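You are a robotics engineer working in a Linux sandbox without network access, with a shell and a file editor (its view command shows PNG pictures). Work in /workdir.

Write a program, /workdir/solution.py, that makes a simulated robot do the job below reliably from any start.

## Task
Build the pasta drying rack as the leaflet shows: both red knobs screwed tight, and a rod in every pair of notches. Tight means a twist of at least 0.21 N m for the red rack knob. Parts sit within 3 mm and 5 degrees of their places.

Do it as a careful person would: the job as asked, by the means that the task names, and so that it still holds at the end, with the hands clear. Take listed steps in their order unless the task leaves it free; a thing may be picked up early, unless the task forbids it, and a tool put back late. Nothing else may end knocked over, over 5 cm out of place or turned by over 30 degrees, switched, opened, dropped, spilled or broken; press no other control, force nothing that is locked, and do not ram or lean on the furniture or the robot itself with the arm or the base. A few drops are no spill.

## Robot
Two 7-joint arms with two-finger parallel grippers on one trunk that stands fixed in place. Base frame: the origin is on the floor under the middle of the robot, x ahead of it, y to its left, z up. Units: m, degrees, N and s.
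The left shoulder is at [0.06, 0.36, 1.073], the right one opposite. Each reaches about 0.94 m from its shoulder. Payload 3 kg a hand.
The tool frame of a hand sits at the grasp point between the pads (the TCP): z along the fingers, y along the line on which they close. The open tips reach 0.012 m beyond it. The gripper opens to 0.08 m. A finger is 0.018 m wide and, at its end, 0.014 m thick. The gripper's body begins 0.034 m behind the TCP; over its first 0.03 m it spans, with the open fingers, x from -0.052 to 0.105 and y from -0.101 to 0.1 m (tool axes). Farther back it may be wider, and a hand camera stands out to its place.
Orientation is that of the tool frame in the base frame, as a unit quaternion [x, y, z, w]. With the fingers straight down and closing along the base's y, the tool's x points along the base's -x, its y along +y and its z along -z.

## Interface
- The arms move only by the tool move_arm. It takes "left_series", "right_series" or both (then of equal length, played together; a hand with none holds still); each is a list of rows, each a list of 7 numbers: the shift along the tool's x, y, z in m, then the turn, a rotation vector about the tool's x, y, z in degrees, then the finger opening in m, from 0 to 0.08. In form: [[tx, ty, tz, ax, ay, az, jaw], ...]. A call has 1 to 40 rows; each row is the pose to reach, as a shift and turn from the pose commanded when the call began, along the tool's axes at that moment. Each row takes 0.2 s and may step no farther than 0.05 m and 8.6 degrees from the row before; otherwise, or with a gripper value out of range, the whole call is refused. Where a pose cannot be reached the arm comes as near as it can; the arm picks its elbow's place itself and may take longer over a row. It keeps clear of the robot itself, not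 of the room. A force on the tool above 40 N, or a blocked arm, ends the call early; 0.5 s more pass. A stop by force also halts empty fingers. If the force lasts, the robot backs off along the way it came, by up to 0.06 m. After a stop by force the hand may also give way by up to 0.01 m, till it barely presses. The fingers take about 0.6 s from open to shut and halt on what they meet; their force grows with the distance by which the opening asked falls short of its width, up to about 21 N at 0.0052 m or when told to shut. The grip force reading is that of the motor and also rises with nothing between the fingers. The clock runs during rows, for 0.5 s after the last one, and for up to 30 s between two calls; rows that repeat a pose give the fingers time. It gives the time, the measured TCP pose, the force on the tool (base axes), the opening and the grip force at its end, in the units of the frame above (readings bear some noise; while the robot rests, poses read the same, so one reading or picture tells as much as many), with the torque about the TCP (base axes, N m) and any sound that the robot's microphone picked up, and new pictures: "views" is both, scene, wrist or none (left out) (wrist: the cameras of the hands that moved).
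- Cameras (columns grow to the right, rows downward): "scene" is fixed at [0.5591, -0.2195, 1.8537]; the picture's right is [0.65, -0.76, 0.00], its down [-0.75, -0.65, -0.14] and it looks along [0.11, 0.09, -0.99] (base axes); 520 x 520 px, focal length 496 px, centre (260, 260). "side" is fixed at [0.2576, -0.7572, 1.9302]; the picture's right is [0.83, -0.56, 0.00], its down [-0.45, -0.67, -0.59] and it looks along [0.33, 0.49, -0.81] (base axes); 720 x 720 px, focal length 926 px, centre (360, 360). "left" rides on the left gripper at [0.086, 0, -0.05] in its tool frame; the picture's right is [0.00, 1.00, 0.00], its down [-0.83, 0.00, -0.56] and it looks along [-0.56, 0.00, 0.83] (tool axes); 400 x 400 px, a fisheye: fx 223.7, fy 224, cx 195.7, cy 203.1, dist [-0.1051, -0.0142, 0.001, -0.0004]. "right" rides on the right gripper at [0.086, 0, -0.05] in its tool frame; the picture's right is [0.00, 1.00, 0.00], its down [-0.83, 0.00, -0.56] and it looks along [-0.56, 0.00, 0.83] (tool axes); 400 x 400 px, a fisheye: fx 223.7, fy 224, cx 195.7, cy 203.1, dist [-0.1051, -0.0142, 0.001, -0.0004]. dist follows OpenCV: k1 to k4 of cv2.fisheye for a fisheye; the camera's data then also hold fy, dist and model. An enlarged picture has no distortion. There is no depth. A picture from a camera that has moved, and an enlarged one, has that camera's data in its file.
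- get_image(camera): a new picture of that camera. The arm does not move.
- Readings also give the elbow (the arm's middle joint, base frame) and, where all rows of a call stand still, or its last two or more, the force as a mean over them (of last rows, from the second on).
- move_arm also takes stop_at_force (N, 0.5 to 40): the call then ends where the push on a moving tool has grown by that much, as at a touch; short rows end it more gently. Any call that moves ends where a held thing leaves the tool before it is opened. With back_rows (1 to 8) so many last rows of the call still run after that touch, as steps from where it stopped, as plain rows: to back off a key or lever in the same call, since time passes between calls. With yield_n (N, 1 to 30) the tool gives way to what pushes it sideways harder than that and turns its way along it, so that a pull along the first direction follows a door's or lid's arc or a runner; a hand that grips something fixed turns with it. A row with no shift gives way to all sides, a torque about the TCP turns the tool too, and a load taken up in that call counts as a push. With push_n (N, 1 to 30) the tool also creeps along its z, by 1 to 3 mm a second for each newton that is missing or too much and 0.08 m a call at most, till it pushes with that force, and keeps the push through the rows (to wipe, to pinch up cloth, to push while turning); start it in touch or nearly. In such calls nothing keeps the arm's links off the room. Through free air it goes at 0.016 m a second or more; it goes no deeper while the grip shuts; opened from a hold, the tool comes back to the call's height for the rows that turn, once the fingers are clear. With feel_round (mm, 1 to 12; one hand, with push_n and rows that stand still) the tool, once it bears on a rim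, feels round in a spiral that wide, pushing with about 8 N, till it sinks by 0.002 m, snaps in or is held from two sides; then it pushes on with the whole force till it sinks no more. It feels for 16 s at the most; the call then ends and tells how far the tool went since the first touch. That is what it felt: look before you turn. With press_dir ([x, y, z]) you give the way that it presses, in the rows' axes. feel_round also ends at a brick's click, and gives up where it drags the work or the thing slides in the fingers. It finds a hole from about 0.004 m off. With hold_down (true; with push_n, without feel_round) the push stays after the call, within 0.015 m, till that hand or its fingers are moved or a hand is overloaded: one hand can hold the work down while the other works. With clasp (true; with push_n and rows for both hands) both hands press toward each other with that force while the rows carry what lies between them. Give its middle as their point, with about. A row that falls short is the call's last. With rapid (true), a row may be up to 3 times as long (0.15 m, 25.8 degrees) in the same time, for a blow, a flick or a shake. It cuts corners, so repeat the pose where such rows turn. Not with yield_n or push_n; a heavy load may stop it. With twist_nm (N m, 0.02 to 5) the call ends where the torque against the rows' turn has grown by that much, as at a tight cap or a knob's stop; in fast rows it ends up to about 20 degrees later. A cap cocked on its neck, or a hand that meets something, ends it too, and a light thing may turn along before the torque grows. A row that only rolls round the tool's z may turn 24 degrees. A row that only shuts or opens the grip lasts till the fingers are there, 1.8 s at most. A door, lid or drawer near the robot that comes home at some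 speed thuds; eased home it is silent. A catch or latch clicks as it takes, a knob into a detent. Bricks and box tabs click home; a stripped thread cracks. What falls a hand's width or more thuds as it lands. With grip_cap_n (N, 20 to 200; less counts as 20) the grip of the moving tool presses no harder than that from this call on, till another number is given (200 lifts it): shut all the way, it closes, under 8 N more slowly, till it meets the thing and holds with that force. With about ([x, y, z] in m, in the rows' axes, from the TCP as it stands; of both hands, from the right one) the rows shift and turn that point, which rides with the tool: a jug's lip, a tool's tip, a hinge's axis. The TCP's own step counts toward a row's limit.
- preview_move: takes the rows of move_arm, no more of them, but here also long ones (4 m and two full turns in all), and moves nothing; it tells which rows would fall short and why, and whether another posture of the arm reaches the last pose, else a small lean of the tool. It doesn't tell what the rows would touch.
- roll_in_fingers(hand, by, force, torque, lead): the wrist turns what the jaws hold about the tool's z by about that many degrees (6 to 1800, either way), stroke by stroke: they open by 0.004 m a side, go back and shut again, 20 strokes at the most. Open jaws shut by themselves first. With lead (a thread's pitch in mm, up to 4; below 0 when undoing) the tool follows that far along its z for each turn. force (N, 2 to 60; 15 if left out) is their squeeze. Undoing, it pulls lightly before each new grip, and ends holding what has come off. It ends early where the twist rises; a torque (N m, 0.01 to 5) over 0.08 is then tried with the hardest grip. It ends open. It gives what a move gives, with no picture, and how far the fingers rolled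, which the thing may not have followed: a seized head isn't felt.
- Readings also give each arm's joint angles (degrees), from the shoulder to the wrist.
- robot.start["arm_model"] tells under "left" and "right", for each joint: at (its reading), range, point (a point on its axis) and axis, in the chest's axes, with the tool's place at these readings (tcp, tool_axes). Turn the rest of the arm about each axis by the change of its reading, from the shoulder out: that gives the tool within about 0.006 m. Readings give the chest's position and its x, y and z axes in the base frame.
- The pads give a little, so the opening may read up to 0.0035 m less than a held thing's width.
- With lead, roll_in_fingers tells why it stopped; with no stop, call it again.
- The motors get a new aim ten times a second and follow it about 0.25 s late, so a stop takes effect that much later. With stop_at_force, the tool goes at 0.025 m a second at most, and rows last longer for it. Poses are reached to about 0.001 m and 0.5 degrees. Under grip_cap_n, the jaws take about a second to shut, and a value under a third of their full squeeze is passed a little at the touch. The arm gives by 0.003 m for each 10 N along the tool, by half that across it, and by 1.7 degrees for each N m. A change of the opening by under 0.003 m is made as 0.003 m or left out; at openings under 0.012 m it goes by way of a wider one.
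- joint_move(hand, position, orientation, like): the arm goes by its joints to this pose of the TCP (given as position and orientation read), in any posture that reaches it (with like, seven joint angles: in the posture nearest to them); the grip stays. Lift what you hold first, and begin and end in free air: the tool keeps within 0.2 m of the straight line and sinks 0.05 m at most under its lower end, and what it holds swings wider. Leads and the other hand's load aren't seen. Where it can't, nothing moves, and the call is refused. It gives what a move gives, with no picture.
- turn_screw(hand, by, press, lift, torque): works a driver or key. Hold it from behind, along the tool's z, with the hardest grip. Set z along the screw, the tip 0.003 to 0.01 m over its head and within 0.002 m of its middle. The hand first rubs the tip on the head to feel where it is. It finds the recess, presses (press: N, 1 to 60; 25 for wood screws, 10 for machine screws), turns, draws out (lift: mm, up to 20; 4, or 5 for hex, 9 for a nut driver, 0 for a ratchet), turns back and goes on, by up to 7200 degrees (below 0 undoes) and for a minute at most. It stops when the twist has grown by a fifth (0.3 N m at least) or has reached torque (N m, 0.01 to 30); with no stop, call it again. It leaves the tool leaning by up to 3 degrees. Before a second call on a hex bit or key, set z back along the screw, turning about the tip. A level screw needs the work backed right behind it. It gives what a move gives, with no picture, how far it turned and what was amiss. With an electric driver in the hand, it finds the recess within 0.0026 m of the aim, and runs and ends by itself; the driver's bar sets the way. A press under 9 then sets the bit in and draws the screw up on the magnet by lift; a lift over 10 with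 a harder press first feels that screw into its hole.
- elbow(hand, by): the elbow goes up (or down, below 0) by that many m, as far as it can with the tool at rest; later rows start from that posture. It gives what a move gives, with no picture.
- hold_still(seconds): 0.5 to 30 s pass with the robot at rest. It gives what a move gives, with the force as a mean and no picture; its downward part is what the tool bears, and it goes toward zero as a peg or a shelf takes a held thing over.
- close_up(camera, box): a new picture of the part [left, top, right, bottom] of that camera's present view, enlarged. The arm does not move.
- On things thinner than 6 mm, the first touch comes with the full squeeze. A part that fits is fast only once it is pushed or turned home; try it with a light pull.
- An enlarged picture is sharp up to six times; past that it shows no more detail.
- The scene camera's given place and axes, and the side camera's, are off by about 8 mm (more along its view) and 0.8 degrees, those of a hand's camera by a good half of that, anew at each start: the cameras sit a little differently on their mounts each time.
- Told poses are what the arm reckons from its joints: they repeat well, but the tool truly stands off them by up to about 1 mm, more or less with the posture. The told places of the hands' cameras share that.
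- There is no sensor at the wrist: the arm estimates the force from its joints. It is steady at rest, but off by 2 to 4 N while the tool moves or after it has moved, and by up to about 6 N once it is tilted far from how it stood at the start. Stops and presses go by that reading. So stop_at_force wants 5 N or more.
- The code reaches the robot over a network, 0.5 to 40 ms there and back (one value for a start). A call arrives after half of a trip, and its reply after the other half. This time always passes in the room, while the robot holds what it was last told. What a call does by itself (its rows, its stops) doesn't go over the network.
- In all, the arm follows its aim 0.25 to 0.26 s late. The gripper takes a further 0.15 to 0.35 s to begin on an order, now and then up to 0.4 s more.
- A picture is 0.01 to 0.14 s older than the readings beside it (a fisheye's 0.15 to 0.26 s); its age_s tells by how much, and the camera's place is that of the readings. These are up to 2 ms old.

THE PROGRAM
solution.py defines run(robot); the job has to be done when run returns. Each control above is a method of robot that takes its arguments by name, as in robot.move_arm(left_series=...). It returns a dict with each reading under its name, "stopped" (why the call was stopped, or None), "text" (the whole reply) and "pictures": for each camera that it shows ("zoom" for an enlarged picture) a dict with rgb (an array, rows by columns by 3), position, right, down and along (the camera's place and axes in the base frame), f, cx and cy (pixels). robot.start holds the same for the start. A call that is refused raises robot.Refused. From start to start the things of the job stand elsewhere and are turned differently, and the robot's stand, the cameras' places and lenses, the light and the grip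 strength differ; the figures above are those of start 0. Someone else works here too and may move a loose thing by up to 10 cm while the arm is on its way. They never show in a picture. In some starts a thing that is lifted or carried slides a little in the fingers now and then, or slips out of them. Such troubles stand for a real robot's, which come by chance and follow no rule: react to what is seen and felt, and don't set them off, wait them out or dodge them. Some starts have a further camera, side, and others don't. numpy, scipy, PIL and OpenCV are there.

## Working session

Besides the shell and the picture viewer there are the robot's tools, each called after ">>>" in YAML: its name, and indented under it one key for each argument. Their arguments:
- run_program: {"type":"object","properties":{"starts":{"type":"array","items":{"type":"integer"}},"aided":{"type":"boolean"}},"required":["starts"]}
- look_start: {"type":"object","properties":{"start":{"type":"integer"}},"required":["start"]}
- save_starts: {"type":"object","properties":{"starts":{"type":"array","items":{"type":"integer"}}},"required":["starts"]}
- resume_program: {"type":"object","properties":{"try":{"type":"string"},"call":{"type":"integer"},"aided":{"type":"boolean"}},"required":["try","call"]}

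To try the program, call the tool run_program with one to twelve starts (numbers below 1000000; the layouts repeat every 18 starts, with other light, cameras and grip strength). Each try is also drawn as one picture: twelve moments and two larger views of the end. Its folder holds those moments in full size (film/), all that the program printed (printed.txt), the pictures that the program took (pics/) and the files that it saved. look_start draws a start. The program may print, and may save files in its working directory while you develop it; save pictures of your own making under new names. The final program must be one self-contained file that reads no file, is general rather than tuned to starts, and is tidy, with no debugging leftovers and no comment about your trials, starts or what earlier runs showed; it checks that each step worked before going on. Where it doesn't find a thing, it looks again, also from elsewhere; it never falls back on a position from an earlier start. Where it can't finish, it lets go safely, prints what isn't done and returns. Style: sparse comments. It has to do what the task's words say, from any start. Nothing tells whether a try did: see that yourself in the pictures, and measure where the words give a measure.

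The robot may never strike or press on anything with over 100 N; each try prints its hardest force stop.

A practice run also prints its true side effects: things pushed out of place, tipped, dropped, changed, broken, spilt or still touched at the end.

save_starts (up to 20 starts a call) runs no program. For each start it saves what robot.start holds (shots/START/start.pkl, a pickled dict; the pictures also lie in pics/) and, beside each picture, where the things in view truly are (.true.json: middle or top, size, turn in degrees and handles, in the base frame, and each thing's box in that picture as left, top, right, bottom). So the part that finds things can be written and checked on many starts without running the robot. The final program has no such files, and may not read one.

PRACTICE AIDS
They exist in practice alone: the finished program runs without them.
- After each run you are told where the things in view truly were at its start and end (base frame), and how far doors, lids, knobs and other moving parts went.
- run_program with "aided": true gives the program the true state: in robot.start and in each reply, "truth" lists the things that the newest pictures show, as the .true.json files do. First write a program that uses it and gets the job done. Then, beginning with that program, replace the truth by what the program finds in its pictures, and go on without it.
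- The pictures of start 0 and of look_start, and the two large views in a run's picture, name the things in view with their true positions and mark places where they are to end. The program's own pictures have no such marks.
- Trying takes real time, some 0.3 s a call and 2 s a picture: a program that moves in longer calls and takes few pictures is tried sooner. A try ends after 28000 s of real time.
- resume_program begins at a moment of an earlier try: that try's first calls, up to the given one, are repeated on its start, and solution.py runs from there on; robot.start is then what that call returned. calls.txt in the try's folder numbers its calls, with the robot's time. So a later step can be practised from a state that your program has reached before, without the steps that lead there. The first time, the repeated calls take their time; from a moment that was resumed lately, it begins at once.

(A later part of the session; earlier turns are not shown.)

```bash
cd /workdir; cat src/c_find.py src/d_arm.py
```

```text
# ---------------------------------------------------------------- finding things

CELL = 0.002
GRID = np.stack(np.meshgrid(np.arange(0.48, 1.06, CELL), np.arange(-0.86, 0.86, CELL), indexing="ij"), axis=-1)


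def band(values, low, high, soft):
    return np.clip((values - low) / soft + 0.5, 0, 1) * np.clip((high - values) / soft + 0.5, 0, 1)


def sample(image, spots):
    spots = np.float32(spots).clip(-9, 9999)
    return cv2.remap(image, spots[..., 0], spots[..., 1], cv2.INTER_LINEAR)


def read_plan(plan, points):
    return sample(plan, (points[None, :, 1::-1] - GRID[0, 0, ::-1]) / CELL)[0]


def uncovered(view, screens):
    """Weights for a picture's pixels: none behind screens, most where it looks straight down."""
    rows, columns = np.indices(view.rgb.shape[:2])
    rays = unit(np.dstack([columns - view.centre[0], rows - view.centre[1], np.full(rows.shape, view.f)]))
    weights = np.float32((-rays @ view.camera[2, :3]).clip(0) ** 8)
    for screen in [*view.screens, *screens]:
        for solid in screen.shape.solids:
            hull = cv2.convexHull(np.int32(view.project(apply(screen.pose, solid.points)).clip(-9999, 9999).round()))
            cv2.fillConvexPoly(weights, hull, 0)
            cv2.polylines(weights, [hull], True, 0, 3)
    return weights


def colour_maps(view, table):
    """How well each pixel matches each material, judged against the colour of the table."""
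    red, green, blue = np.moveaxis(np.log(cv2.GaussianBlur(np.float32(view.rgb), (0, 0), 0.7) + 6), 2, 0)
    tones = np.dstack([red - green, green - blue, green])
    spots = view.project(np.dstack([GRID[::3, ::3], np.full(GRID[::3, ::3].shape[:2], table)]))
    usual = sample(tones, spots)[sample(uncovered(view, ()), spots) > 0.05]
    usual = likely = usual[usual[:, 2] > np.percentile(usual[:, 2], 35)]
    likely = likely[likely[:, 1] - likely[:, 0] > np.percentile(likely[:, 1] - likely[:, 0], 60)]
    tone = np.median(likely, axis=0)
    for _ in range(5):
        tone = np.average(usual, axis=0, weights=np.exp(-(((usual - tone) / (0.04, 0.08, 0.4)) ** 2).sum(axis=1)) + 1e-9)
    redness, yellowness, brightness = np.moveaxis(np.float32(tones - tone), 2, 0)
    stained = band(redness, 0.07, 9, 0.06)
    return {"table": band(redness, -0.07, 0.11, 0.04) * band(yellowness, -0.13, 0.5, 0.06),
            "stained": stained,
            "wood": band(redness, 0.06, 0.5, 0.06) * band(yellowness, -0.1, 9, 0.1) * band(brightness, -0.6, 9, 0.5),
            "shaded wood": band(redness, 0.06, 0.6, 0.06) * band(brightness, -1.1, 9, 0.5),
            "dark": stained * band(brightness, -9, -0.45, 0.3),
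            "brown": band(redness, 0.27, 0.7, 0.14) * band(brightness, -9, -0.4, 0.3),
            "red": band(redness, 0.55, 9, 0.3) * band(yellowness, -9, 0.12, 0.15)}


class Survey:
    """The table from above, put together from wide pictures."""

    def __init__(self, views, table, screens=()):
        self.views, self.table, self.screens = views, table, list(screens)
        self.maps = [colour_maps(view, table) for view in views]
        self.weights = [uncovered(view, screens) for view in views]

    def read(self, colour, points):
        """The match with a material at an array of points, and the weight of the views that show them."""
        total = weight = 0
        for view, maps, weights in zip(self.views, self.maps, self.weights):
            spots = view.project(points)
            here = sample(weights, spots)
            total, weight = total + here * sample(maps[colour], spots), weight + here
        return total / (weight + 1e-4), weight

    def plan(self, colour, z):
        match, weight = self.read(colour, np.dstack([GRID, np.full(GRID.shape[:2], z)]))
        return np.float32(np.where(weight > 1e-3, match, 0.3))

    def likeness(self, part):
        """How much of the part shows in its own colour."""
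        points = apply(part.pose, part.shape.middle + (part.shape.cover - part.shape.middle) * 0.6)
        match, weight = self.read(part.shape.colour, points[None])
        return match[weight > 1e-3].mean() if (weight > 1e-3).any() else 0.0

    def bars(self, colour, z, length, width, count):
        """Places (x, y, yaw) where a rectangle of this material stands out most."""
        plan, rim = self.plan(colour, z), np.clip(width / 2, 0.008, 0.014)
        reach = int(np.hypot(length / 2 + rim, width / 2 + rim) / CELL) + 1
        offsets = np.stack(np.mgrid[-reach:reach + 1, -reach:reach + 1], axis=-1) * CELL
        yaws = np.arange(0, 180, 2.5) if length > 0.1 else [0.0]
        best, which = np.full(plan.shape, -1.0), np.zeros(plan.shape)
        for yaw in yaws:
            beyond = (np.abs(offsets @ turn(z=yaw)[:2, :2]) - (length / 2, width / 2)).max(axis=2)
            inside = band(beyond, -0.02, 0, CELL) + 0.3 * band(beyond, -9, -0.02, CELL)
            outside = band(beyond, 0.002, 0.002 + rim, CELL)
            score = cv2.filter2D(plan, -1, np.float32(inside / inside.sum() - 0.7 * outside / outside.sum()))
            which, best = np.where(score > best, yaw, which), np.maximum(score, best)
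        return self.peaks(best, which, length, width, count)

    def posts(self, count):
        """Places where something slim and wooden stands."""
        grid = GRID[::2, ::2]
        total = weight = 0
        for (view, maps, weights), rise in itertools.product(zip(self.views, self.maps, self.weights), (0.05, 0.1, 0.15)):
            points = np.dstack([grid, np.full(grid.shape[:2], self.table + 0.02 + rise)])
            aside = 0.022 * unit(np.cross(points - view.eye, UP))
            middle, left, right = (sample(maps[UPRIGHT.colour], view.project(points + k * aside)) for k in (0, -1, 1))
            here = np.float32(sample(weights, view.project(points)) > 0.01)
            total, weight = total + here * (middle - 0.3 * (left + right)), weight + here
        score = cv2.resize(np.float32(total / (weight + 1.5)), GRID.shape[1::-1])
        return self.peaks(cv2.GaussianBlur(score, (0, 0), 2), np.zeros(score.shape), 0.03, 0.03, count)

    @staticmethod
    def peaks(score, yaws, length, width, count):
        found = []
        while len(found) < count and score.max() > 0.12:
            cell = np.unravel_index(score.argmax(), score.shape)
            found.append((*GRID[cell], yaws[cell]))
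            away = np.abs((GRID - GRID[cell]) @ turn(z=yaws[cell])[:2, :2])
            score = np.where((away < (0.6 * length + 0.006, 0.6 * width + 0.006)).all(axis=2), -1, score)
        return found

    def brink(self, slabs):
        """For each cell, how far it lies within the table's edges: the clearest long lines round the slabs."""
        points = np.dstack([GRID, np.full(GRID.shape[:2], self.table)])
        total = weight = 0
        for view, weights in zip(self.views, self.weights):
            here, colours = cv2.erode(sample(weights, view.project(points)), np.ones((7, 7))), view.colours(points)
            change = np.hypot(*(np.linalg.norm(np.roll(colours, 2, axis) - np.roll(colours, -2, axis), axis=2)
                                for axis in (0, 1)))
            total, weight = total + here * change.clip(max=0.5), weight + here
        change = np.float32(total / (weight + 1e-3))
        corners = np.vstack([slab.corners for slab in slabs])[:, :2]
        middle, inside = corners.mean(axis=0), np.ones(change.shape)
        for side, span, nearest in (180, 0.5, -0.05), (90, 0.15, 0.03), (-90, 0.15, 0.03):
            lines = []
            for yaw in side + np.arange(-10, 10, 0.25):
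                outward, along = turn(z=yaw)[:2, :2].T
                offsets = ((corners - middle) @ outward).max() + np.arange(nearest, 0.5, CELL)
                spots = middle + offsets[:, None, None] * outward + np.linspace(-span, span, 100)[:, None] * along
                clarity = sample(change, (spots - GRID[0, 0])[..., ::-1] / CELL).mean(axis=1)
                lines.append((clarity.max(), offsets[clarity.argmax()], *outward))
            clarity, offset, *outward = max(lines)
            if clarity > 0.2:
                inside = np.minimum(inside, offset - (GRID - middle) @ outward)
        return np.float32(inside)

    def ground(self, parts, brink):
        """For each cell, how far it lies within the part of the table that is bare but for these parts."""
        bare = np.uint8(self.plan("table", self.table) > 0.5)
        for part in parts:
            cells = np.vstack([(part.corners[:, :2] - GRID[0, 0])[:, ::-1] / CELL + way for way in ring(7, 0, 8)[:, :2]])
            cv2.fillConvexPoly(bare, cv2.convexHull(np.int32(cells)), 1)
        bare = cv2.morphologyEx(cv2.medianBlur(bare, 5), cv2.MORPH_CLOSE, np.ones((21, 21)), borderValue=0)
        return np.minimum(cv2.distanceTransform(np.pad(bare, 1), cv2.DIST_L2, 5)[1:-1, 1:-1] * CELL, brink)


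def table_height(views):
    """The height at which neighbouring wide views agree best."""
    textures = []
    for view in views:
        grey = np.log(np.float32(view.rgb).mean(axis=2) + 12)
        detail = cv2.GaussianBlur(grey, (0, 0), 2) - cv2.GaussianBlur(grey, (0, 0), 8)
        textures.append(detail.clip(-0.04, 0.04) * (uncovered(view, ()) > 0))

    def agreement(z):
        points = np.dstack([GRID[::3, ::3], np.full(GRID[::3, ::3].shape[:2], z)])
        seen = [sample(texture, view.project(points)) for view, texture in zip(views, textures)]
        pairs = [(a[a * b != 0], b[a * b != 0]) for a, b in itertools.pairwise(seen)]
        return sum(a @ b / (np.linalg.norm(a) * np.linalg.norm(b) + 1e-9) for a, b in pairs)

    return max(views[0].eye[2] - np.arange(0.24, 0.56, 0.004), key=agreement)


def red_middle(view, point):
    """Where the red patch nearest to a point lies, at that point's height."""
    red, green, _ = np.moveaxis(np.log(cv2.GaussianBlur(np.float32(view.rgb), (0, 0), 1.5) + 6), 2, 0)
    _, _, sizes, middles = cv2.connectedComponentsWithStats(np.uint8(red - green > 0.85))
    least = (0.012 * view.f / np.linalg.norm(point - view.eye)) ** 2
    middles = middles[1:][sizes[1:, cv2.CC_STAT_AREA] > least]
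    if not len(middles):
        return point
    middle = middles[np.linalg.norm(middles - view.project(point), axis=1).argmin()]
    ray = view.camera[:3, :3] @ np.r_[middle - view.centre, view.f]
    return view.eye + ray * (point[2] - view.eye[2]) / ray[2]


# ---------------------------------------------------------------- the arms

DOWN = np.diag([-1.0, 1.0, -1.0, 1.0])
FINGER_POINTS = np.array([(x * wide, y * thick, z) for x in (-1, -0.5, 0, 0.5, 1) for y in (0, 0.33, 0.67, 1)
                          for z, wide, thick in [(0.012, 0.009, 0.014), (0.006, 0.009, 0.015), (0, 0.009, 0.016),
                                                 (-0.008, 0.009, 0.019), (-0.02, 0.011, 0.026)]])
HAND = np.vstack([
    skin((-0.02, -0.099, -0.034), (0.02, 0.099, -0.034), 0.008),
    skin((-0.02, -0.099, -0.06), (0.02, 0.099, -0.046), 0.015),
    skin((-0.028, -0.101, -0.11), (0.028, 0.101, -0.07), 0.02),
    skin((-0.032, -0.095, -0.15), (0.032, 0.095, -0.13), 0.022),
    skin((-0.053, -0.02, -0.088), (-0.026, 0.02, -0.046), 0.014),
    skin((0.03, -0.006, -0.095), (0.09, 0.006, -0.068), 0.014),
    apply(shift(0.086, 0, -0.05) @ turn(y=-34), skin((-0.013, -0.013, -0.026), (0.013, 0.013, 0), 0.009))])
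NECK = np.array([(0, 0, z) for z in np.arange(-0.12, -0.27, -0.024)])
BODY_RADII = np.r_[np.zeros(2 * len(FINGER_POINTS) + len(HAND)), [0.049] * len(NECK), 0.06, 0.055, 0.045, 0.045, [0.055] * 3]
UPPER_ARM, FOREARM, HUB, WRIST = 0.3266, 0.3928, 0.207, 0.088
HOME_JOINTS = [-25, 12, 0, 98, 0, 68, -85]


def hand_pose(point, yaw, lean=0.0, roll=0.0):
    """Fingers down at yaw; lean tips them away from the camera's side, roll about the camera's direction."""
    return flat(*point, yaw) @ turn(x=roll) @ turn(y=-lean) @ DOWN


def slant(tool):
    return angle_between(tool[:3, 2], -UP)


class Arm:
    def __init__(self, bench, side):
        self.bench, self.side, self.sign = bench, side, 1 if side == "left" else -1
        start = bench.robot.start
        chest = np.array(start["chest position"])
        self.shoulder = chest + np.array(start["arm_model"][side]["point"][0]) @ np.array(start["chest axes"])
        self.home = hand_pose(self.shoulder + (0.57, 0.26 * self.sign, 0.02), -60 * self.sign)
        self.lens = start["pictures"][side]
        camera = shift(*self.lens["position"])
        camera[:3, :3] = Rotation.from_matrix(np.c_[self.lens["right"], self.lens["down"], self.lens["along"]]).as_matrix()
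        self.mount = inverse(self.tool) @ camera
        self.opening = min(self.gap, 0.08)
        self.load = self.grasp = None

    def reading(self, name):
        return self.bench.readings[f"{self.side}_{name}"]

    @property
    def tool(self):
        pose = shift(*self.reading("position"))
        pose[:3, :3] = Rotation.from_quat(self.reading("orientation")).as_matrix()
        return pose

    @property
    def gap(self):
        return self.reading("finger_gap")

    @property
    def twist(self):
        return self.reading("torque")[2]

    @property
    def carried(self):
        return Part(self.load, self.tool @ self.grasp)

    def bearing(self, point):
        return heading(point - self.shoulder)

    def mid_yaw(self, point):
        """The hand's yaw at which the last joint is in the middle of its range."""
        return self.bearing(point) - 45 * self.sign

    def wrist(self, tool):
        axis = tool[:3, 2]
        hub = tool[:3, 3] - HUB * axis
        back = self.shoulder - hub
        return hub + WRIST * unit(back - (back @ axis) * axis)

    def forearm(self, tool):
        """The direction from the wrist up the forearm."""
        back = self.shoulder - self.wrist(tool)
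        span, way = np.linalg.norm(back), unit(back)
        bend = np.arccos(np.clip((FOREARM ** 2 + span ** 2 - UPPER_ARM ** 2) / (2 * FOREARM * span), -1, 1)) + 0.21
        return np.cos(bend) * way + np.sin(bend) * unit(UP - way[2] * way)

    def slack(self, tool):
        """How much farther the arm could stretch at this pose."""
        return UPPER_ARM + FOREARM - np.linalg.norm(self.wrist(tool) - self.shoulder)

    def coordinates(self, tool):
        """Position, swing and spin of the tool; the spin is unwound about the middle of the last joint's range."""
        axis = np.array([tool[1, 2], -tool[0, 2], 0])
        swing = unit(axis) * np.degrees(np.arctan2(np.linalg.norm(axis), -tool[2, 2]))
        middle = self.mid_yaw(tool[:3, 3])
        return np.r_[tool[:3, 3], swing, middle + wrap(heading((turn(*-swing) @ tool @ DOWN)[:3, 0]) - middle)]

    def winding(self, tool):
        return self.coordinates(tool)[6] - self.mid_yaw(tool[:3, 3])

    def reaches(self, tool, slack=0.008):
        return self.slack(tool) > slack and abs(self.winding(tool)) < 152

    def drawn_in(self, tool, more=0.0):
        """The pose moved toward the shoulder until it is within reach, and then some more."""
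        inward = unit((self.shoulder - tool[:3, 3]) * (1, 1, 0))
        for _ in range(4):
            tool = shift(*inward * np.clip(0.015 - self.slack(tool), 0, 0.1)) @ tool
        return shift(*inward * more) @ tool

    def path(self, poses, step=0.03, angle=8.0):
        rows = []
        for one, other in itertools.pairwise(map(self.coordinates, poses)):
            change = other - one
            count = max(np.linalg.norm(change[:3]) / step, (np.linalg.norm(change[3:6]) + abs(change[6])) / angle)
            for c in np.linspace(one, other, max(1, int(np.ceil(count))) + 1)[1:]:
                rows.append(shift(*c[:3]) @ turn(*c[3:6]) @ turn(z=c[6]) @ DOWN)
        return rows

    def body(self, tool, opening):
        """Points that stand for the fingers, the hand and the forearm; BODY_RADII holds their radii."""
        finger, wrist, along = FINGER_POINTS + (0, opening / 2, 0), self.wrist(tool), self.forearm(tool)
        inner = self.sign * unit(np.cross(self.shoulder - wrist, tool[:3, 2]))
        balls = [wrist + sideways * inner + back * along for sideways, back in
                 [(0, 0), (0.075, 0), (0.08, 0.06), (0.08, 0.12), (0, 0.1), (0, 0.18), (0, 0.26)]]
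        return np.vstack([apply(tool, np.vstack([finger, finger * (1, -1, 1), HAND, NECK])), balls])

    def play(self, rows, **options):
        """Plays rows of move_arm; where the options ask for a stop, it tells whether one came."""
        series = [[*map(float, row), float(self.opening)] for row in rows]
        reply = self.bench.call("move_arm", **{f"{self.side}_series": series}, **options)
        if reply["stopped"] and (not options or "left the tool" in reply["stopped"]):
            raise Setback(reply["stopped"])
        return bool(reply["stopped"])

    def move(self, *poses, step=0.03, angle=8.0, **options):
        rows = self.path([self.tool, *poses], step, angle)
        for first in range(0, len(rows), 40):
            back = inverse(self.tool)
            if self.play([untwist(back @ row) for row in rows[first:first + 40]], **options):
                return True
        lacking = apart(self.tool, poses[-1])
        if lacking > 0.004 and "out of reach" in self.bench.readings["text"]:
            self.play([untwist(inverse(poses[-1]) @ row) for row in self.path([poses[-1], self.tool])])
            if lacking > 0.012:
                raise Setback(f"the {self.side} hand fell short")
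        return False

    def unwind(self):
        """Sets straight the shoulder's joints, which wind up against each other over many moves."""
        self.bench.call("joint_move", hand=self.side, position=self.reading("position"),
                        orientation=self.reading("orientation"), like=HOME_JOINTS)

    def settle(self, pose, step=0.01):
        """Goes to a pose and corrects what is left."""
        for _ in range(4):
            self.move(pose, pose, step=step)
            if apart(self.tool, pose) < 0.0004:
                break

    def bring(self, pose):
        """Takes the load to a pose."""
        self.settle(pose @ inverse(self.grasp))

    def lower(self, depth, force):
        return self.move(shift(z=-depth) @ self.tool, step=0.003, stop_at_force=force)

    def grip(self, opening):
        self.opening = opening
        self.play([np.zeros(6)])
        return self.gap

    def rest(self):
        self.bench.call("hold_still", seconds=0.5)

    def fisheye(self, points):
        seen = apply(inverse(self.tool @ self.mount), points)
        angle = np.arctan2(np.hypot(seen[:, 0], seen[:, 1]), seen[:, 2]).clip(max=1.0)
        radius = angle * np.polyval([*self.lens["dist"][::-1], 1], angle ** 2) * self.lens["f"]
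        return unit(seen[:, :2]) * radius[:, None] + (self.lens["cx"], self.lens["cy"])

    def look(self, points=None, margin=6):
        """An enlarged picture of these points, or a wide one."""
        centre = np.array([self.lens["cx"], self.lens["cy"]])
        half = widest = 0.56 * self.lens["f"]
        if points is not None:
            spots = self.fisheye(np.atleast_2d(points))
            half = np.clip(np.ptp(spots, axis=0).max() / 2 + margin, 30, widest)
            aside = (spots.min(axis=0) + spots.max(axis=0)) / 2 - centre
            centre = centre + unit(aside) * min(np.linalg.norm(aside), 0.83 * self.lens["f"] - half)
        reply = self.bench.call("close_up", camera=self.side, box=[*map(float, centre - half), *map(float, centre + half)])
        fingers = [Part(FINGER, self.tool @ turn(z=side) @ shift(y=self.gap / 2)) for side in (0, 180)]
        return View(reply["pictures"]["zoom"], self.tool, self.mount, [*fingers, Part(PALM, self.tool)])

    def vantage(self, point, distance, yaw, lean=0.0):
        """The tool pose whose camera looks straight at point."""
        tool = hand_pose((0, 0, 0), yaw, lean)
        return shift(*(point - apply(tool @ self.mount, (0, 0, distance)))) @ tool
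```

```bash
cd /workdir; cat src/e_plan.py
```

```text
# ---------------------------------------------------------------- planning

HOVER = 0.07
OPENING = {UPRIGHT: 0.036, RAIL: 0.036, KNOB: 0.039, ROD: 0.015}
FITTINGS = {UPRIGHT: [turn(z=spin) for spin in range(0, 360, 90)],
            RAIL: [turn(z=spin) for spin in (0, 180)],
            KNOB: [turn(z=spin) for spin in range(0, 360, 15)],
            ROD: [turn(x=flip) @ turn(z=spin) for flip in (0, 180) for spin in np.arange(0, 360, 7.5)]}


def holds(part, middle_only=False):
    """Ways to take a part, as (effort, tool pose)."""
    if part.shape is UPRIGHT:
        for spin, lean in itertools.product(range(0, 360, 90), (20, 10, 30, 0, 45)):
            yield abs(lean - 20) / 20, part.pose @ turn(z=spin) @ hand_pose((-0.006 * (lean > 40), 0, 0.146), 0, lean)
    elif part.shape is RAIL:
        frame = level(part)
        top = apply(inverse(frame), part.corners)[:, 2].max()
        spots = [0.0] if middle_only else [0.0, -0.043, 0.043]
        for spin, lean, along, rise in itertools.product((0, 180), (8, 0, -12, -25), spots, (-0.001, 0.002, 0.005)):
            yield (abs(lean - 8) / 25 + 25 * abs(along) + 200 * (rise + 0.001),
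                   frame @ hand_pose((along, 0, top + rise), spin, lean))
    elif part.shape is ROD:
        for spin, lean, along, roll in itertools.product((0, 180), (0, -12), (0.035, 0, -0.03), np.arange(-3, 4) * 7.5):
            yield (abs(lean) / 15 + 10 * abs(along - 0.035) + abs(roll) / 40,
                   level(part) @ turn(z=spin) @ turn(x=roll) @ hand_pose((along, 0, 0.005), 0, lean))
    else:
        lying = 45 < part.tilt < 135
        yaws = heading(part.pose[:3, 2]) + np.arange(0, 360, 90) if lying else np.arange(0, 360, 15)
        leans = [0] if middle_only else [0, 25, -25, -47]
        for yaw, lean, height in itertools.product(yaws, leans, (0.017, 0.021, 0.025, 0.03)):
            point = [*apply(part.pose, (0, 0, 0.013))[:2], part.lowest + height + 0.0005 * bool(lean)]
            hold = hand_pose(point, yaw, lean)
            if height < 0.03 or abs(hold[:3, 1] @ part.pose[:3, 2]) > 0.9 and not lean:
                yield abs(lean) / 100 + 200 * (height - 0.017), hold


def landing(knob):
    """The effort still to come when a knob is let go in this attitude."""
    return knob.tilt / 50 if knob.tilt < 25 else 3 if 75 < knob.tilt < 112 else 6 if knob.tilt > 170 else np.inf


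class Bench:
    """The robot and what it knows about the table."""

    def __init__(self, robot):
        self.robot, self.readings = robot, robot.start
        self.arms = self.left, self.right = Arm(self, "left"), Arm(self, "right")
        self.table = self.base = self.board = self.tray = self.ground = self.brink = None
        self.loose, self.filled, self.doubt = [], [], 0

    def call(self, name, **arguments):
        try:
            reply = getattr(self.robot, name)(**arguments)
        except self.robot.Refused as refusal:
            raise Setback(f"{name} was refused: {refusal}") from None
        if "left_position" in reply:
            self.readings = reply
        return reply

    @property
    def slabs(self):
        return [slab for slab in (self.base, self.board, self.tray) if slab]

    @property
    def rack(self):
        return [place.on(self.base) for place in self.filled]

    def things(self, *without):
        return [thing for thing in self.slabs + self.rack + self.loose if thing not in without]

    def floor(self, x, y):
        """The height of what a thing at (x, y) would lie on."""
        return max((slab.pose[2, 3] for slab in self.slabs if slab.distance(np.array([[x, y, slab.middle[2]]]))[0] < 0),
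                   default=self.table)

    def room(self, points, things, radii=0.0):
        """The least distance of points from the table and from things, up to 0.025 m."""
        low, high = points.min(axis=0) - np.max(radii) - 0.025, points.max(axis=0) + np.max(radii) + 0.025
        near = [thing for thing in things if (thing.low < high).all() and (thing.high > low).all()]
        gaps = [points[:, 2] - (self.table or 0.0)] + [thing.distance(points, radii + 0.025) for thing in near]
        return min(0.025, (np.min(gaps, axis=0) - radii).min())

    def strain(self, arm, tool, opening, things, between=None):
        """How cramped it is to work at this pose and leave it again; between is the part between the fingers."""
        if slant(tool) > 49 or not arm.reaches(tool, 0.01):
            return np.inf
        poses = [tool, tool @ shift(z=-HOVER / 3), tool @ shift(z=-HOVER), shift(z=0.04) @ tool]
        slack, cost = min(map(arm.slack, poses)), 0.0
        if slack < 0.004:
            return np.inf
        fingers = 2 * len(FINGER_POINTS)
        for pose in poses:
            body = arm.body(pose, opening)
            tips, hand = self.room(body[:fingers], things), self.room(body[fingers:], things, BODY_RADII[fingers:])
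            own = self.room(body[fingers:], [between], BODY_RADII[fingers:]) if between else np.inf
            if tips < 0 or min(hand, own) < 0.002:
                return np.inf
            cost = max(cost, 3 * max(0, 1 - tips / 0.004) ** 2 + 3 * max(0, 1 - min(hand, own + 0.01) / 0.015) ** 2)
        return cost + 2 * max(0, 1 - slack / 0.025) ** 2 + (arm.winding(tool) / 180) ** 4 + self.doubt * RANDOM.random()

    def choose(self, part, options, goals, arms, things=None):
        """The easiest (arm, tool pose at the part, pose to bring it to), or None.

        goals(arm, grasp) lists (effort, pose of the part) by rising effort.
        """
        things, opening = self.things(part) if things is None else things, OPENING[part.shape]
        picks = [(effort + 3 * rank + self.strain(arm, hold, opening, things, part), arm, hold)
                 for effort, hold in options for rank, arm in enumerate(arms)]
        best, choice, known = np.inf, None, {}
        for cost, arm, hold in sorted(picks, key=lambda pick: pick[0]):
            if cost >= best:
                break
            grasp = inverse(hold) @ part.pose
            for effort, pose in goals(arm, grasp):
                if cost + effort >= best:
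                    break
                tool = pose @ inverse(grasp)
                key = arm.side, (tool.round(3) + 0.0).tobytes()
                if key not in known:
                    known[key] = self.strain(arm, tool, opening, things, Part(part.shape, pose))
                if cost + effort + known[key] < best:
                    best, choice = cost + effort + known[key], (arm, hold, pose)
        return choice

    def arms_for(self, part):
        return sorted(self.arms, key=lambda arm: np.linalg.norm(part.middle - arm.shoulder))

    def plan_mounting(self, part, place):
        seat = place.on(self.base).pose
        drops = (0.001, 0.003, 0.005) if part.shape is ROD else (0.0,)

        def goals(arm, grasp):
            poses = [(slant(seat @ fitting @ inverse(grasp)), seat @ fitting) for fitting in FITTINGS[part.shape]]
            return sorted((((tilt / 45) ** 2 + 200 * drop, shift(z=drop) @ pose) for tilt, pose in poses for drop in drops
                           if tilt < 49), key=lambda goal: goal[0])

        return self.choose(part, holds(part, middle_only=True), goals, self.arms_for(part))

    def free_spots(self, arm, part, things):
        """Bare spots on the table as (effort, x, y), well away from the rack and handy for the part's usual arm."""
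        usual = self.right if part.shape is ROD else self.left
        spots = GRID[::12, ::12][self.ground[::12, ::12] > 0.035]
        points = np.c_[spots, np.full(len(spots), self.table + 0.008)]
        free = np.min([thing.distance(points) for thing in things] + [read_plan(self.ground, points)], axis=0)
        ranges = [np.linalg.norm(spots - one.shoulder[:2], axis=1) for one in (arm, usual)]
        effort = (25 * (0.075 - free).clip(0) + 10 * (np.abs(ranges[1] - 0.67) - 0.04).clip(0)
                  + 5 * (0.35 - np.linalg.norm(spots - self.base.middle[:2], axis=1)).clip(0))
        order = [i for i in np.argsort(effort) if free[i] > 0.035 and ranges[0][i] < 0.8]
        return [(effort[i], *spots[i]) for i in order[:30]]

    def set_downs(self, arm, shape, grasp, tool, spots, things):
        """Ways to set a part down on one of these spots, as (effort, pose) by rising effort; a knob may be turned over."""
        attitudes = []
        for change in (0, -25, 25, -47, 47, -72, 72) if shape is KNOB else (0,):
            hand = tool @ turn(y=change)
            part = Part(shape, hand @ grasp)
            effort = landing(part) if shape is KNOB else 0
            if slant(hand) < 49 and effort < np.inf:
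                sunk = part.lowest - arm.body(hand, OPENING[shape])[:, 2].min()
                for pose in (turn(z=yaw) @ part.pose for yaw in range(0, 360, 20)):
                    facing_away = 1 + pose[0, 2] if shape is KNOB and part.tilt > 45 else 0
                    attitudes.append((effort + facing_away, pose, max(0, sunk + 0.002)))
        for (effort, attitude, rise), (extra, x, y) in sorted(itertools.product(attitudes, spots),
                                                              key=lambda pair: pair[0][0] + pair[1][0]):
            part = resting(shape, attitude, x, y, self.table + rise)
            if arm.reaches(part.pose @ inverse(grasp), 0.02):
                points = apply(part.pose, shape.cover)
                if read_plan(self.ground, points).min() > 0.015 and min(
                        thing.distance(points).min() for thing in things) > (0.035 if shape is RAIL else 0.02):
                    yield effort + extra, part.pose

    def plan_set_down(self, part):
        things = self.things(part) + [place.on(self.base) for place in PLACES if place not in self.filled]
        spots = {arm: self.free_spots(arm, part, things) for arm in self.arms}

        def goals(arm, grasp):
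            return self.set_downs(arm, part.shape, grasp, part.pose @ inverse(grasp), spots[arm], things)

        return self.choose(part, holds(part), goals, self.arms_for(part))

    def headroom(self, arm, tool, things):
        room = self.room(arm.body(tool, arm.opening or arm.gap), things, BODY_RADII)
        return min(room, self.room(apply(tool @ arm.grasp, arm.load.cover), things)) if arm.load else room

    def route(self, arm, goal):
        """Poses that lead to goal over or round whatever is in the way."""
        start, things = arm.tool, self.things()
        ends = [(pose, self.headroom(arm, pose, things) - 0.002) for pose in (start, goal)]

        def passable(row, margin):
            wanted = min(margin, *(room + 0.15 * np.hypot(*(row - pose)[:2, 3]) for pose, room in ends))
            return arm.slack(row) > min(0.003, arm.slack(start)) and self.headroom(arm, row, things) > wanted

        low = min(start[2, 3], goal[2, 3])
        detours = sorted(itertools.product(np.arange(0, 0.43, 0.035), (0, 0.08, 0.2), (0, 0.06, -0.06)),
                         key=lambda detour: np.abs(detour) @ (1, 1, 4))
        for margin, (rise, inward, sideways) in itertools.product((0.02, 0.008, 0.003), detours):
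            one, other = (shift(y=sideways * (pose[2, 3] == low)) @ pose for pose in (start, goal))
            first, last = (shift(z=max(0, low + rise - pose[2, 3])) @ pose for pose in (one, other))
            vias = [arm.drawn_in(first), arm.drawn_in(first, inward), arm.drawn_in(last, inward), arm.drawn_in(last)]
            poses = [start, one, *vias, other, goal] if rise or inward or sideways else [start, goal]
            poses = [pose for before, pose in itertools.pairwise(poses) if not np.allclose(before, pose)] or [goal]
            rows = arm.path([start, *poses], 0.015, 6)
            if all(passable(rows[i], margin) for i in RANDOM.permutation(len(rows))):
                return poses
        raise Setback(f"no clear way for the {arm.side} hand")

    def travel(self, arm, goal):
        """Goes to goal, with the other hand parked."""
        for other in self.arms:
            if other is not arm and apart(other.tool, other.home) > 0.02:
                other.move(*self.route(other, other.home), step=0.04)
        if abs(arm.reading("joint angles")[2]) > 50 and not arm.load:
            arm.move(*self.route(arm, arm.home), step=0.04)
            arm.unwind()
        arm.move(*self.route(arm, goal), step=0.04)

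    def viewpoint(self, arm, part, distance, leans=(0, -17, -34)):
        """A tool pose from which the camera has a good view of a part."""
        things, now = self.things(part), arm.coordinates(arm.tool)
        points = apply(part.pose, part.shape.points[::max(1, len(part.shape.points) // 40)])
        best, choice = np.inf, None
        for more, (rank, lean), yaw in itertools.product((0, 0.07, 0.14), enumerate(leans), range(0, 360, 30)):
            tool = arm.vantage(part.middle, distance + more, yaw, lean)
            cost = 0.4 * rank + 10 * more + abs(arm.coordinates(tool)[6] - now[6]) / 250 + self.doubt * RANDOM.random()
            if cost < best and arm.reaches(tool, 0.015) and self.headroom(arm, tool, self.things()) > 0.022:
                eye = (tool @ arm.mount)[:3, 3]
                cost += 6 * np.any([thing.hides(eye, points) for thing in things], axis=0).mean()
                if cost < best:
                    best, choice = cost, tool
        if choice is None:
            raise Setback(f"no view of the {part.shape.name}")
        return choice


def push_ways():
    """Two-finger pushes in the base's frame, as complex numbers: hand's spot, inward normal, shifts, turns."""
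    ways, lengths = [], 0.015 * np.arange(1, 11)
    for normal in (1, -1, 1j, -1j):
        depth, spots = (0.12, [(0, -0.02), (0, 0), (0, 0.02)]) if normal.real else (
            0.07, [(-0.05, -0.07), (-0.025, -0.035), (0, 0), (0.025, 0.035), (0.05, 0.07)])
        for (along, lever), force in itertools.product(spots, np.exp(1j * np.radians([-20, 0, 20]))):
            rate = -(depth * force.imag + lever * force.real) / 0.018 + 1e-6
            turns = np.exp(1j * rate * lengths)
            ways.append((normal * (1j * along - depth), normal, normal * force * (turns - 1) / (1j * rate), turns))
    return map(np.array, zip(*ways))


class PushPlanner:
    """Finds pushes that bring the rack's base to where both hands can work on it."""

    SPOTS, NORMALS, SHIFTS, TURNS = push_ways()
    RIM = np.array([complex(x, y) for x, y, _ in skin((-0.118, -0.068, 0), (0.118, 0.068, 0), 0.035)
                    if abs(x) > 0.11 or abs(y) > 0.06])

    def __init__(self, bench):
        self.left, self.right = (complex(*arm.shoulder[:2]) for arm in bench.arms)
        self.bench, self.brink, self.low, self.tall = bench, bench.brink, None, None
        self.start = complex(*bench.base.pose[:2, 3]), complex(*bench.base.pose[:2, 0])

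    def distances(self, height):
        """For each cell, the distance of the nearest thing from a point at this height or above."""
        points = np.c_[GRID.reshape(-1, 2), np.full(GRID.size // 2, self.bench.table + height)]
        gaps = [thing.distance(np.c_[points[:, :2], points[:, 2].clip(thing.middle[2])], 0.12)
                for thing in self.bench.slabs[1:] + self.bench.loose]
        return np.min(gaps, axis=0).reshape(GRID.shape[:2])

    @staticmethod
    def at(plan, spots):
        spots = (spots - complex(*GRID[0, 0])) / CELL
        return plan[np.rint(spots.real).astype(int).clip(0, plan.shape[0] - 1),
                    np.rint(spots.imag).astype(int).clip(0, plan.shape[1] - 1)]

    def rim(self, middle, way):
        return middle[..., None] + way[..., None] * self.RIM

    def shortfall(self, middle, way, spare=0.0):
        """By how much holes or rods lie out of reach, or the base stands over the table's edge."""
        middle, way = np.asarray(middle), np.asarray(way)
        total = (spare - 0.008 - self.at(self.brink, self.rim(middle, way)).min(axis=-1)).clip(0)
        for side in (-1, 1):
            rod = middle + side * NOTCH_X[-1] * 1j * way - self.right
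            total = total + (np.abs(middle + side * HOLE_X * way - self.left) - 0.78 + spare).clip(0)
            total = total + (np.abs(rod) - 0.8 - 0.095 * np.abs((rod / way).imag) / np.abs(rod) + spare).clip(0)
        return total

    def successors(self, middle, way):
        """All states one push away, of shape (states, ways, lengths), and which of them are safe to get to."""
        before, was = middle[:, None, None], way[:, None, None]
        middles = np.concatenate([np.broadcast_to(before, (len(middle), len(self.SPOTS), 1)), before + was * self.SHIFTS], 2)
        ways = was * np.c_[np.ones(len(self.SPOTS)), self.TURNS]
        normal = ways * self.NORMALS[:, None]
        hand = middles + ways * self.SPOTS[:, None] - 0.012 * normal
        safe = np.ones(middles.shape, bool)
        for plan, wanted in (self.low, 0.012), (self.brink, -0.025):
            gaps = self.at(plan, self.rim(middles, ways)).min(axis=3)
            safe &= gaps > np.minimum(wanted, gaps[..., :1] - 0.002)
        for plan, along, wanted in [(self.low, 0.047, 0.02), (self.tall, 0.07, 0.055)]:
            for side in (-1, 1):
                safe &= self.at(plan, hand + side * along * 1j * normal) > wanted
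        reached = []
        for shoulder in self.left, self.right:
            way = (hand - shoulder) / normal
            gain = np.hypot(0.055 * way.real, 0.02 * way.imag) / np.abs(way)
            reached.append(np.logical_and.accumulate(np.abs(way) < 0.79 + gain, axis=2))
        safe = np.logical_and.accumulate(safe, axis=2) & np.any(reached, axis=0)
        return middles[..., 1:], ways[..., 1:], safe[..., 1:]

    def first_pushes(self):
        """Pushes to begin with, as (way, length), the most promising first."""
        self.low, self.tall = self.distances(0.003), self.distances(0.12)
        middle, way = (np.array([value]) for value in self.start)
        effort, first, worth = np.zeros(1), None, {}
        for _ in range(7):
            middles, ways, safe = self.successors(middle, way)
            state, push, length = np.nonzero(safe)
            middle, way, effort = middles[safe], ways[safe], effort[state] + 1 + 0.05 * length
            first = np.c_[push, length] if first is None else first[state]
            lacking = self.shortfall(middle, way, 0.008)
            score = effort + 300 * lacking
            order = np.argsort(score)
            for index in order[:300]:
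                worth[tuple(first[index])] = min(score[index], worth.get(tuple(first[index]), np.inf))
            if not len(order) or lacking[order[0]] == 0:
                break
            cells = np.c_[middle.real / 0.012, middle.imag / 0.02, np.angle(way) / 0.1].round()[order]
            keep = order[np.sort(np.unique(cells, axis=0, return_index=True)[1])[:500]]
            middle, way, effort, first = middle[keep], way[keep], effort[keep], first[keep]
        staying = 300 * self.shortfall(*self.start, 0.008)
        return [push for push in sorted(worth, key=worth.get) if worth[push] < staying]

    def motion(self, push, length):
        """The spot to push at (x points inward) and the base's poses on the way, in the base's frame."""
        spot = flat(self.SPOTS[push].real, self.SPOTS[push].imag, 0, np.angle(self.NORMALS[push], deg=True))
        steps = zip(self.SHIFTS[push, :length + 1], self.TURNS[push])
        return spot, [flat(step.real, step.imag, 0, np.angle(way, deg=True)) for step, way in steps]
```

```bash
cd /workdir; cat src/f_look.py
```

```text
# ---------------------------------------------------------------- keeping track of the parts

SWEEP_X, SWEEP_Z = 0.73, 1.13
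SWEEP_Y = {"right": (-0.55, -0.35, -0.15), "left": (0.02, 0.22, 0.42, 0.62)}
LYING = (0.0035, 0.0035, 0.0007, 0.5, 0.5, 2.5)
LEANING = (0.005, 0.005, 0.008, 4, 4, 3)


def attitudes(shape, yaw):
    """The ways in which a part can lie."""
    if shape is KNOB:
        return [turn(), turn(x=180)] + [turn(z=spin) @ turn(y=90) for spin in range(0, 360, 30)]
    if shape is RAIL:
        return [turn(z=yaw) @ turn(x=roll) for roll in (0, 90, -90, 180)]
    return [turn(z=yaw + spin) @ turn(y=90) for spin in ((0,) if shape is ROD else (0, 180))]


def attempt_fit(part, views, spread, frame=None, screens=()):
    try:
        return fit(part, views, spread, frame, screens)
    except Setback:
        return part, 0.0


def clashes(part, others):
    """Whether a part would lie inside one of the others."""
    core = apply(part.pose, part.shape.middle + np.outer(np.linspace(-0.4, 0.4, 25), np.where(
        part.shape.high - part.shape.low > 0.1, part.shape.high - part.shape.low, 0)))
    return any((other.distance(core) < 0).mean() > 0.2 for other in others)


class Lookout(Bench):
    def __init__(self, robot):
        super().__init__(robot)
        self.calibrated, self.phantoms = False, []

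    def sweep(self):
        """Wide views of the whole table from above, as (arm, view); each sweep looks from other points."""
        views = []
        for arm in self.right, self.left:
            arm.opening = 0.08
            for y in SWEEP_Y[arm.side]:
                eye = (SWEEP_X, y, SWEEP_Z) + min(1, self.doubt) * RANDOM.uniform((-0.03, -0.04, 0), (0.03, 0.04, 0.02))
                self.travel(arm, arm.vantage(eye, 0, arm.bearing(eye) - 172 * arm.sign, -34))
                arm.rest()
                views.append((arm, arm.look()))
        return views

    def find_slab(self, survey, shape, known, rise=0.0005):
        z, (length, width, _) = survey.table - shape.low[2], shape.high - shape.low
        guesses = [Part(shape, flat(x, y, z, yaw)) for x, y, yaw in survey.bars(shape.colour, z, length, width, 3)]
        fits = [attempt_fit(guess, survey.views, (0.006, 0.006, rise, 0, 0, 3), screens=self.rack)
                for guess in ([known] if known else []) + guesses]
        fits = [(backed * (0.5 + survey.likeness(slab)), backed, slab) for slab, backed in fits
                if not clashes(slab, [other for other in self.slabs if other.shape is not shape and shape is not BASE])]
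        _, backed, slab = max(fits, key=lambda found: found[0], default=(0, 0, None))
        if backed < 0.35:
            raise Setback(f"the {shape.name} was not found")
        return Part(shape, slab.pose @ turn(z=180)) if known and slab.pose[:3, 0] @ known.pose[:3, 0] < 0 else slab

    def views_round_base(self, arm):
        middle, views = self.base.pose[:3, 3], []
        for yaw, lean in (-180, -36), (-90, 0), (0, 10):
            tool = arm.vantage(middle, 0.36, arm.bearing(middle) + arm.sign * yaw, lean)
            tool[2, 3] = max(tool[2, 3], middle[2] + 0.24)
            self.travel(arm, arm.drawn_in(tool))
            arm.rest()
            views.append(arm.look(self.base.corners, 12))
        return views

    def calibrate(self, arm, views, sweep, rise):
        """Finds how the hand's camera truly sits."""
        mount, pose, worst = solve_mount(self.base, views, [view for one, view in sweep if one is arm], arm.mount, rise)
        if worst > 0.0006:
            raise Setback("the views of the base do not agree")
        arm.mount, self.base, self.table = mount, Part(BASE, pose), pose[2, 3] + BASE.low[2]

    def feel_height(self):
        """Touches the base's top, and corrects all heights by what is felt."""
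        spots = [apply(self.base.pose, (x, y, 0.012)) for x in (-0.05, 0, 0.05) for y in (-0.03, 0.03)]
        things = self.things(self.base)
        options = [(self.strain(arm, hand_pose(spot, yaw), 0.012, things), arm, hand_pose(spot, yaw))
                   for arm in self.arms for spot in spots for yaw in range(0, 360, 45)]
        strain, arm, tool = min(options, key=lambda option: option[0])
        if strain == np.inf:
            return
        arm.opening = 0.012
        self.travel(arm, shift(z=0.02) @ tool)
        arm.move(shift(z=0.008) @ tool)
        touched = arm.move(shift(z=-0.008) @ tool, step=0.002, stop_at_force=6)
        error = arm.tool[2, 3] - tool[2, 3]
        arm.move(shift(z=0.04) @ tool)
        if not touched or abs(error) > 0.007:
            raise Setback("the base is not where it was seen")
        self.table += error
        for thing in self.slabs + self.loose:
            thing.put(shift(z=error) @ thing.pose)

    def review(self):
        """Looks over the whole table and finds every part anew."""
        hints, sweep = self.loose, self.sweep()
        views, sights = [view for _, view in sweep], {}
        if not self.calibrated:
            self.base = self.find_slab(Survey(views, table_height(views) - 0.01), BASE, None, 0.012)
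            for arm in self.right, self.left:
                sights[arm] = self.views_round_base(arm)
                self.calibrate(arm, sights[arm], sweep, 0.01)
            for arm, view in sweep:
                view.camera = view.tool @ arm.mount
        survey = Survey(views, self.table)
        self.base = self.find_slab(survey, BASE, self.base)
        self.board = self.find_slab(survey, BOARD, self.board)
        self.tray = self.find_slab(survey, TRAY, self.tray)
        self.brink, self.loose = survey.brink(self.slabs), []
        if self.filled or any(self.base.distance(hint.corners).min() < 0.2 and hint.middle[2] > self.table + 0.06
                              and self.base.distance(hint.middle[None] * (1, 1, 0) + self.base.middle * UP)[0] < 0.06
                              for hint in hints):
            self.inspect_rack()
            survey = Survey(views, self.table, self.rack)
        unclear = self.find_parts(survey, hints, LYING)
        self.ground = survey.ground(self.things(), self.brink)
        if not self.calibrated:
            self.feel_height()
            for arm in self.arms:
                self.calibrate(arm, sights[arm], sweep, 0)
            self.calibrated = True
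        for spread in LYING, LEANING, None:
            for part in unclear:
                self.examine(part)
            unclear = spread and self.find_parts(survey, hints, spread)

    def missing(self, shape):
        return sum(place.shape is shape for place in PLACES) - sum(thing.shape is shape for thing in self.things())

    def guesses(self, shape, survey):
        """Groups of poses in which a part of this shape may be, the likeliest group first."""
        if shape is UPRIGHT:
            for flip, (x, y) in itertools.product((0, 180), BOARD_HOLES):
                yield [Part(shape, self.board.pose @ turn(z=flip) @ shift(x, y, 0.0075))]
            for x, y, _ in survey.posts(5):
                yield [resting(shape, turn(z=yaw), x, y, self.floor(x, y)) for yaw in (0, 30, 60)]
        length, width, height = {UPRIGHT: (0.17, 0.022, 0.02), RAIL: (0.244, 0.026, 0.028),
                                 KNOB: (0.024, 0.024, 0.025), ROD: (0.233, 0.01, 0.02)}[shape]
        for x, y, yaw in survey.bars(shape.colour, self.table + height, length, width, 16 if shape is ROD else 7):
            floor = self.floor(x, y) + (0.0085 if shape is ROD and self.floor(x, y) == self.tray.pose[2, 3] else 0)
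            yield [resting(shape, attitude, x, y, floor) for attitude in attitudes(shape, yaw)[:4]]
        if shape is ROD and self.filled:
            z = self.base.pose[2, 3] + RAIL_SEAT_Z + RAIL_Z
            for x, y, yaw in Survey(survey.views, self.table).bars(shape.colour, z + 0.005, length, width, 12):
                if self.base.distance(np.array([[x, y, self.base.middle[2]]]))[0] < 0.06:
                    yield [resting(shape, attitudes(shape, yaw)[0], x, y, z)]

    def find_parts(self, survey, hints, spread):
        """Adds the missing parts that the wide views bear out; gives those that need a closer look."""
        return [part for shape in (UPRIGHT, ROD, RAIL, KNOB) if self.missing(shape)
                for part in self.find(shape, survey, [hint for hint in hints if hint.shape is shape], spread)]

    def find(self, shape, survey, hints, spread):
        found = []
        for group in itertools.chain([[hint] for hint in hints], self.guesses(shape, survey)):
            if sum(worth > 0.65 for worth, _ in found) >= self.missing(shape):
                break
            fits = [attempt_fit(guess, survey.views, spread, screens=self.rack) for guess in group]
            worth, part = max(((backed * min(1, 0.3 + survey.likeness(part)), part) for part, backed in fits),
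                              key=lambda one: one[0])
            worth *= 0.7 ** sum(other.shape is shape and clashes(part, [other]) for other in self.phantoms)
            worth *= 0.6 if read_plan(self.brink, part.middle[None])[0] < 0.02 else 1
            rivals = [one for one in found if clashes(part, [one[1]])]
            if worth > 0.3 and not clashes(part, self.things()) and all(worth > other for other, _ in rivals):
                found = [one for one in found if one not in rivals] + [(worth, part)]
        found = sorted(found, key=lambda one: -one[0])[:self.missing(shape)]
        for _, part in found:
            self.loose.append(part)
            if shape is UPRIGHT and part.tilt < 10 and self.board.distance(part.corners).min() < -0.004:
                flipped = apply(inverse(self.board.pose), part.middle)[1] * BOARD_HOLES[0][1] < 0
                self.board.put(self.board.pose @ turn(z=180 * flipped))
        home = self.tray if shape is ROD else self.board
        return [part for worth, part in found
                if worth < 0.6 or shape in (RAIL, KNOB) or self.floor(*part.middle[:2]) != home.pose[2, 3]]

    def view_of(self, part, distance, leans=(0, -17, -34), arm=None):
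        arm = arm or self.arms_for(part)[0]
        arm.opening = 0.08
        self.travel(arm, self.viewpoint(arm, part, distance, leans))
        arm.rest()
        return arm.look(part.corners, 18)

    def examine(self, part):
        """Takes a close look at a loose part to tell how it lies; forgets it if it is not there."""
        shape, (x, y, _) = part.shape, part.middle
        view = self.view_of(part, 0.18 if shape is KNOB else 0.27, (0, -17) if shape is KNOB else (-17, 0, -34))
        screens, yaw = self.things(part, *self.slabs), heading(part.pose[:3, 0 if shape is RAIL else 2])
        if shape is KNOB:
            for _ in range(2):
                x, y, _ = red_middle(view, np.array([x, y, self.floor(x, y) + 0.012]))
        guesses = [part] + [resting(shape, attitude, x, y, self.floor(x, y)) for attitude in attitudes(shape, yaw)
                            if shape in (RAIL, KNOB)]
        spread = {KNOB: (0.0015, 0.0015, 0.0007, 2, 2, 10), RAIL: (0.003, 0.003, 0.003, 6, 1.5, 2)}.get(shape, LYING)
        fits = [attempt_fit(guess, [view], spread, level(guess) if shape is RAIL else None, screens) for guess in guesses]

        def worth(found):
            upturned = shape is KNOB and found[0].tilt > 150
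            return found[1] + 0.15 * (upturned and backing(found[0], [view], screens, marks_only=True) > 0.7)

        seen, backed = max(fits, key=worth)
        if backed < 0.55:
            self.forget(part)
        else:
            part.put(seen.pose)

    def forget(self, part):
        self.loose.remove(part)
        self.phantoms.append(part)

    def confirm(self, arm, part):
        """A last look, from where the hand stands, at a part that it is about to touch."""
        arm.rest()
        points = apply(part.pose, part.shape.cover)
        ranges = np.linalg.norm(points - arm.tool[:3, 3], axis=1)
        view = arm.look(points[ranges < ranges.min() + (0.05 if part.shape is RAIL else 0.15)], 16)
        seen, backed = attempt_fit(part, [view], LYING, screens=self.things(part, *self.slabs))
        if backed < 0.5 or apart(seen.pose, part.pose) > 0.009:
            self.phantoms.append(part)
            raise Setback(f"the {part.shape.name} is not where it was")
        return seen

    def measure_base(self, spread, arm=None):
        view = self.view_of(self.base, 0.33, (-34, -17), arm)
        seen, backed = fit(self.base, [view], (spread, spread, 0, 0, 0, 500 * spread), screens=self.rack + self.loose)
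        if backed < 0.5:
            raise Setback("the base is not where it was expected")
        self.base = seen

    def rack_view(self, arm):
        """A view of the whole rack from above; it also tells where the base is."""
        top = Part(BASE, self.base.pose @ shift(z=RAIL_SEAT_Z + 0.03))
        arm.opening = 0.08
        self.travel(arm, self.viewpoint(arm, top, 0.27, (-34,)))
        arm.rest()
        view = arm.look()
        seen, backed = fit(self.base, [view], (0.003, 0.003, 0, 0, 0, 1.5), screens=self.rack)
        if backed < 0.45:
            raise Setback("the base is not where it was")
        self.base = seen
        return view

    def sight(self, place, views, spread=(0.003, 0.003, 0.0005, 0.5, 0.5, 2)):
        """The part at a place as the views show it, or None."""
        screens = [other.on(self.base) for other in self.filled if other is not place]
        seen, backed = attempt_fit(place.on(self.base), views, spread, screens=screens)
        return seen if backed > 0.5 else None

    def inspect_rack(self):
        """Finds out which places are filled; a part that sits near its place but not in it counts as loose."""
        views = [self.rack_view(self.left)]
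        views.append(self.view_of(Part(BASE, self.base.pose @ shift(z=0.1)), 0.36, (0, -17), self.left))
        filled = []
        for place in PLACES:
            below = [other for other in PLACES[:PLACES.index(place)] if other.shape is not place.shape and
                     (place.shape is ROD or other.offset[0, 3] == place.offset[0, 3])]
            if all(other in filled for other in below):
                seen = self.sight(place, views, (0.003, 0.003, 0.005, 1.5, 1.5, 2))
                error = seen and np.abs(seen.middle - place.on(self.base).middle)
                if seen and error[:2].max() < 0.01 and error[2] < (0.016 if place.shape is KNOB else 0.004):
                    filled.append(place)
                elif seen and error.max() < 0.025 and not clashes(seen, self.rack + self.loose):
                    self.loose.append(seen)
        self.filled = filled
```

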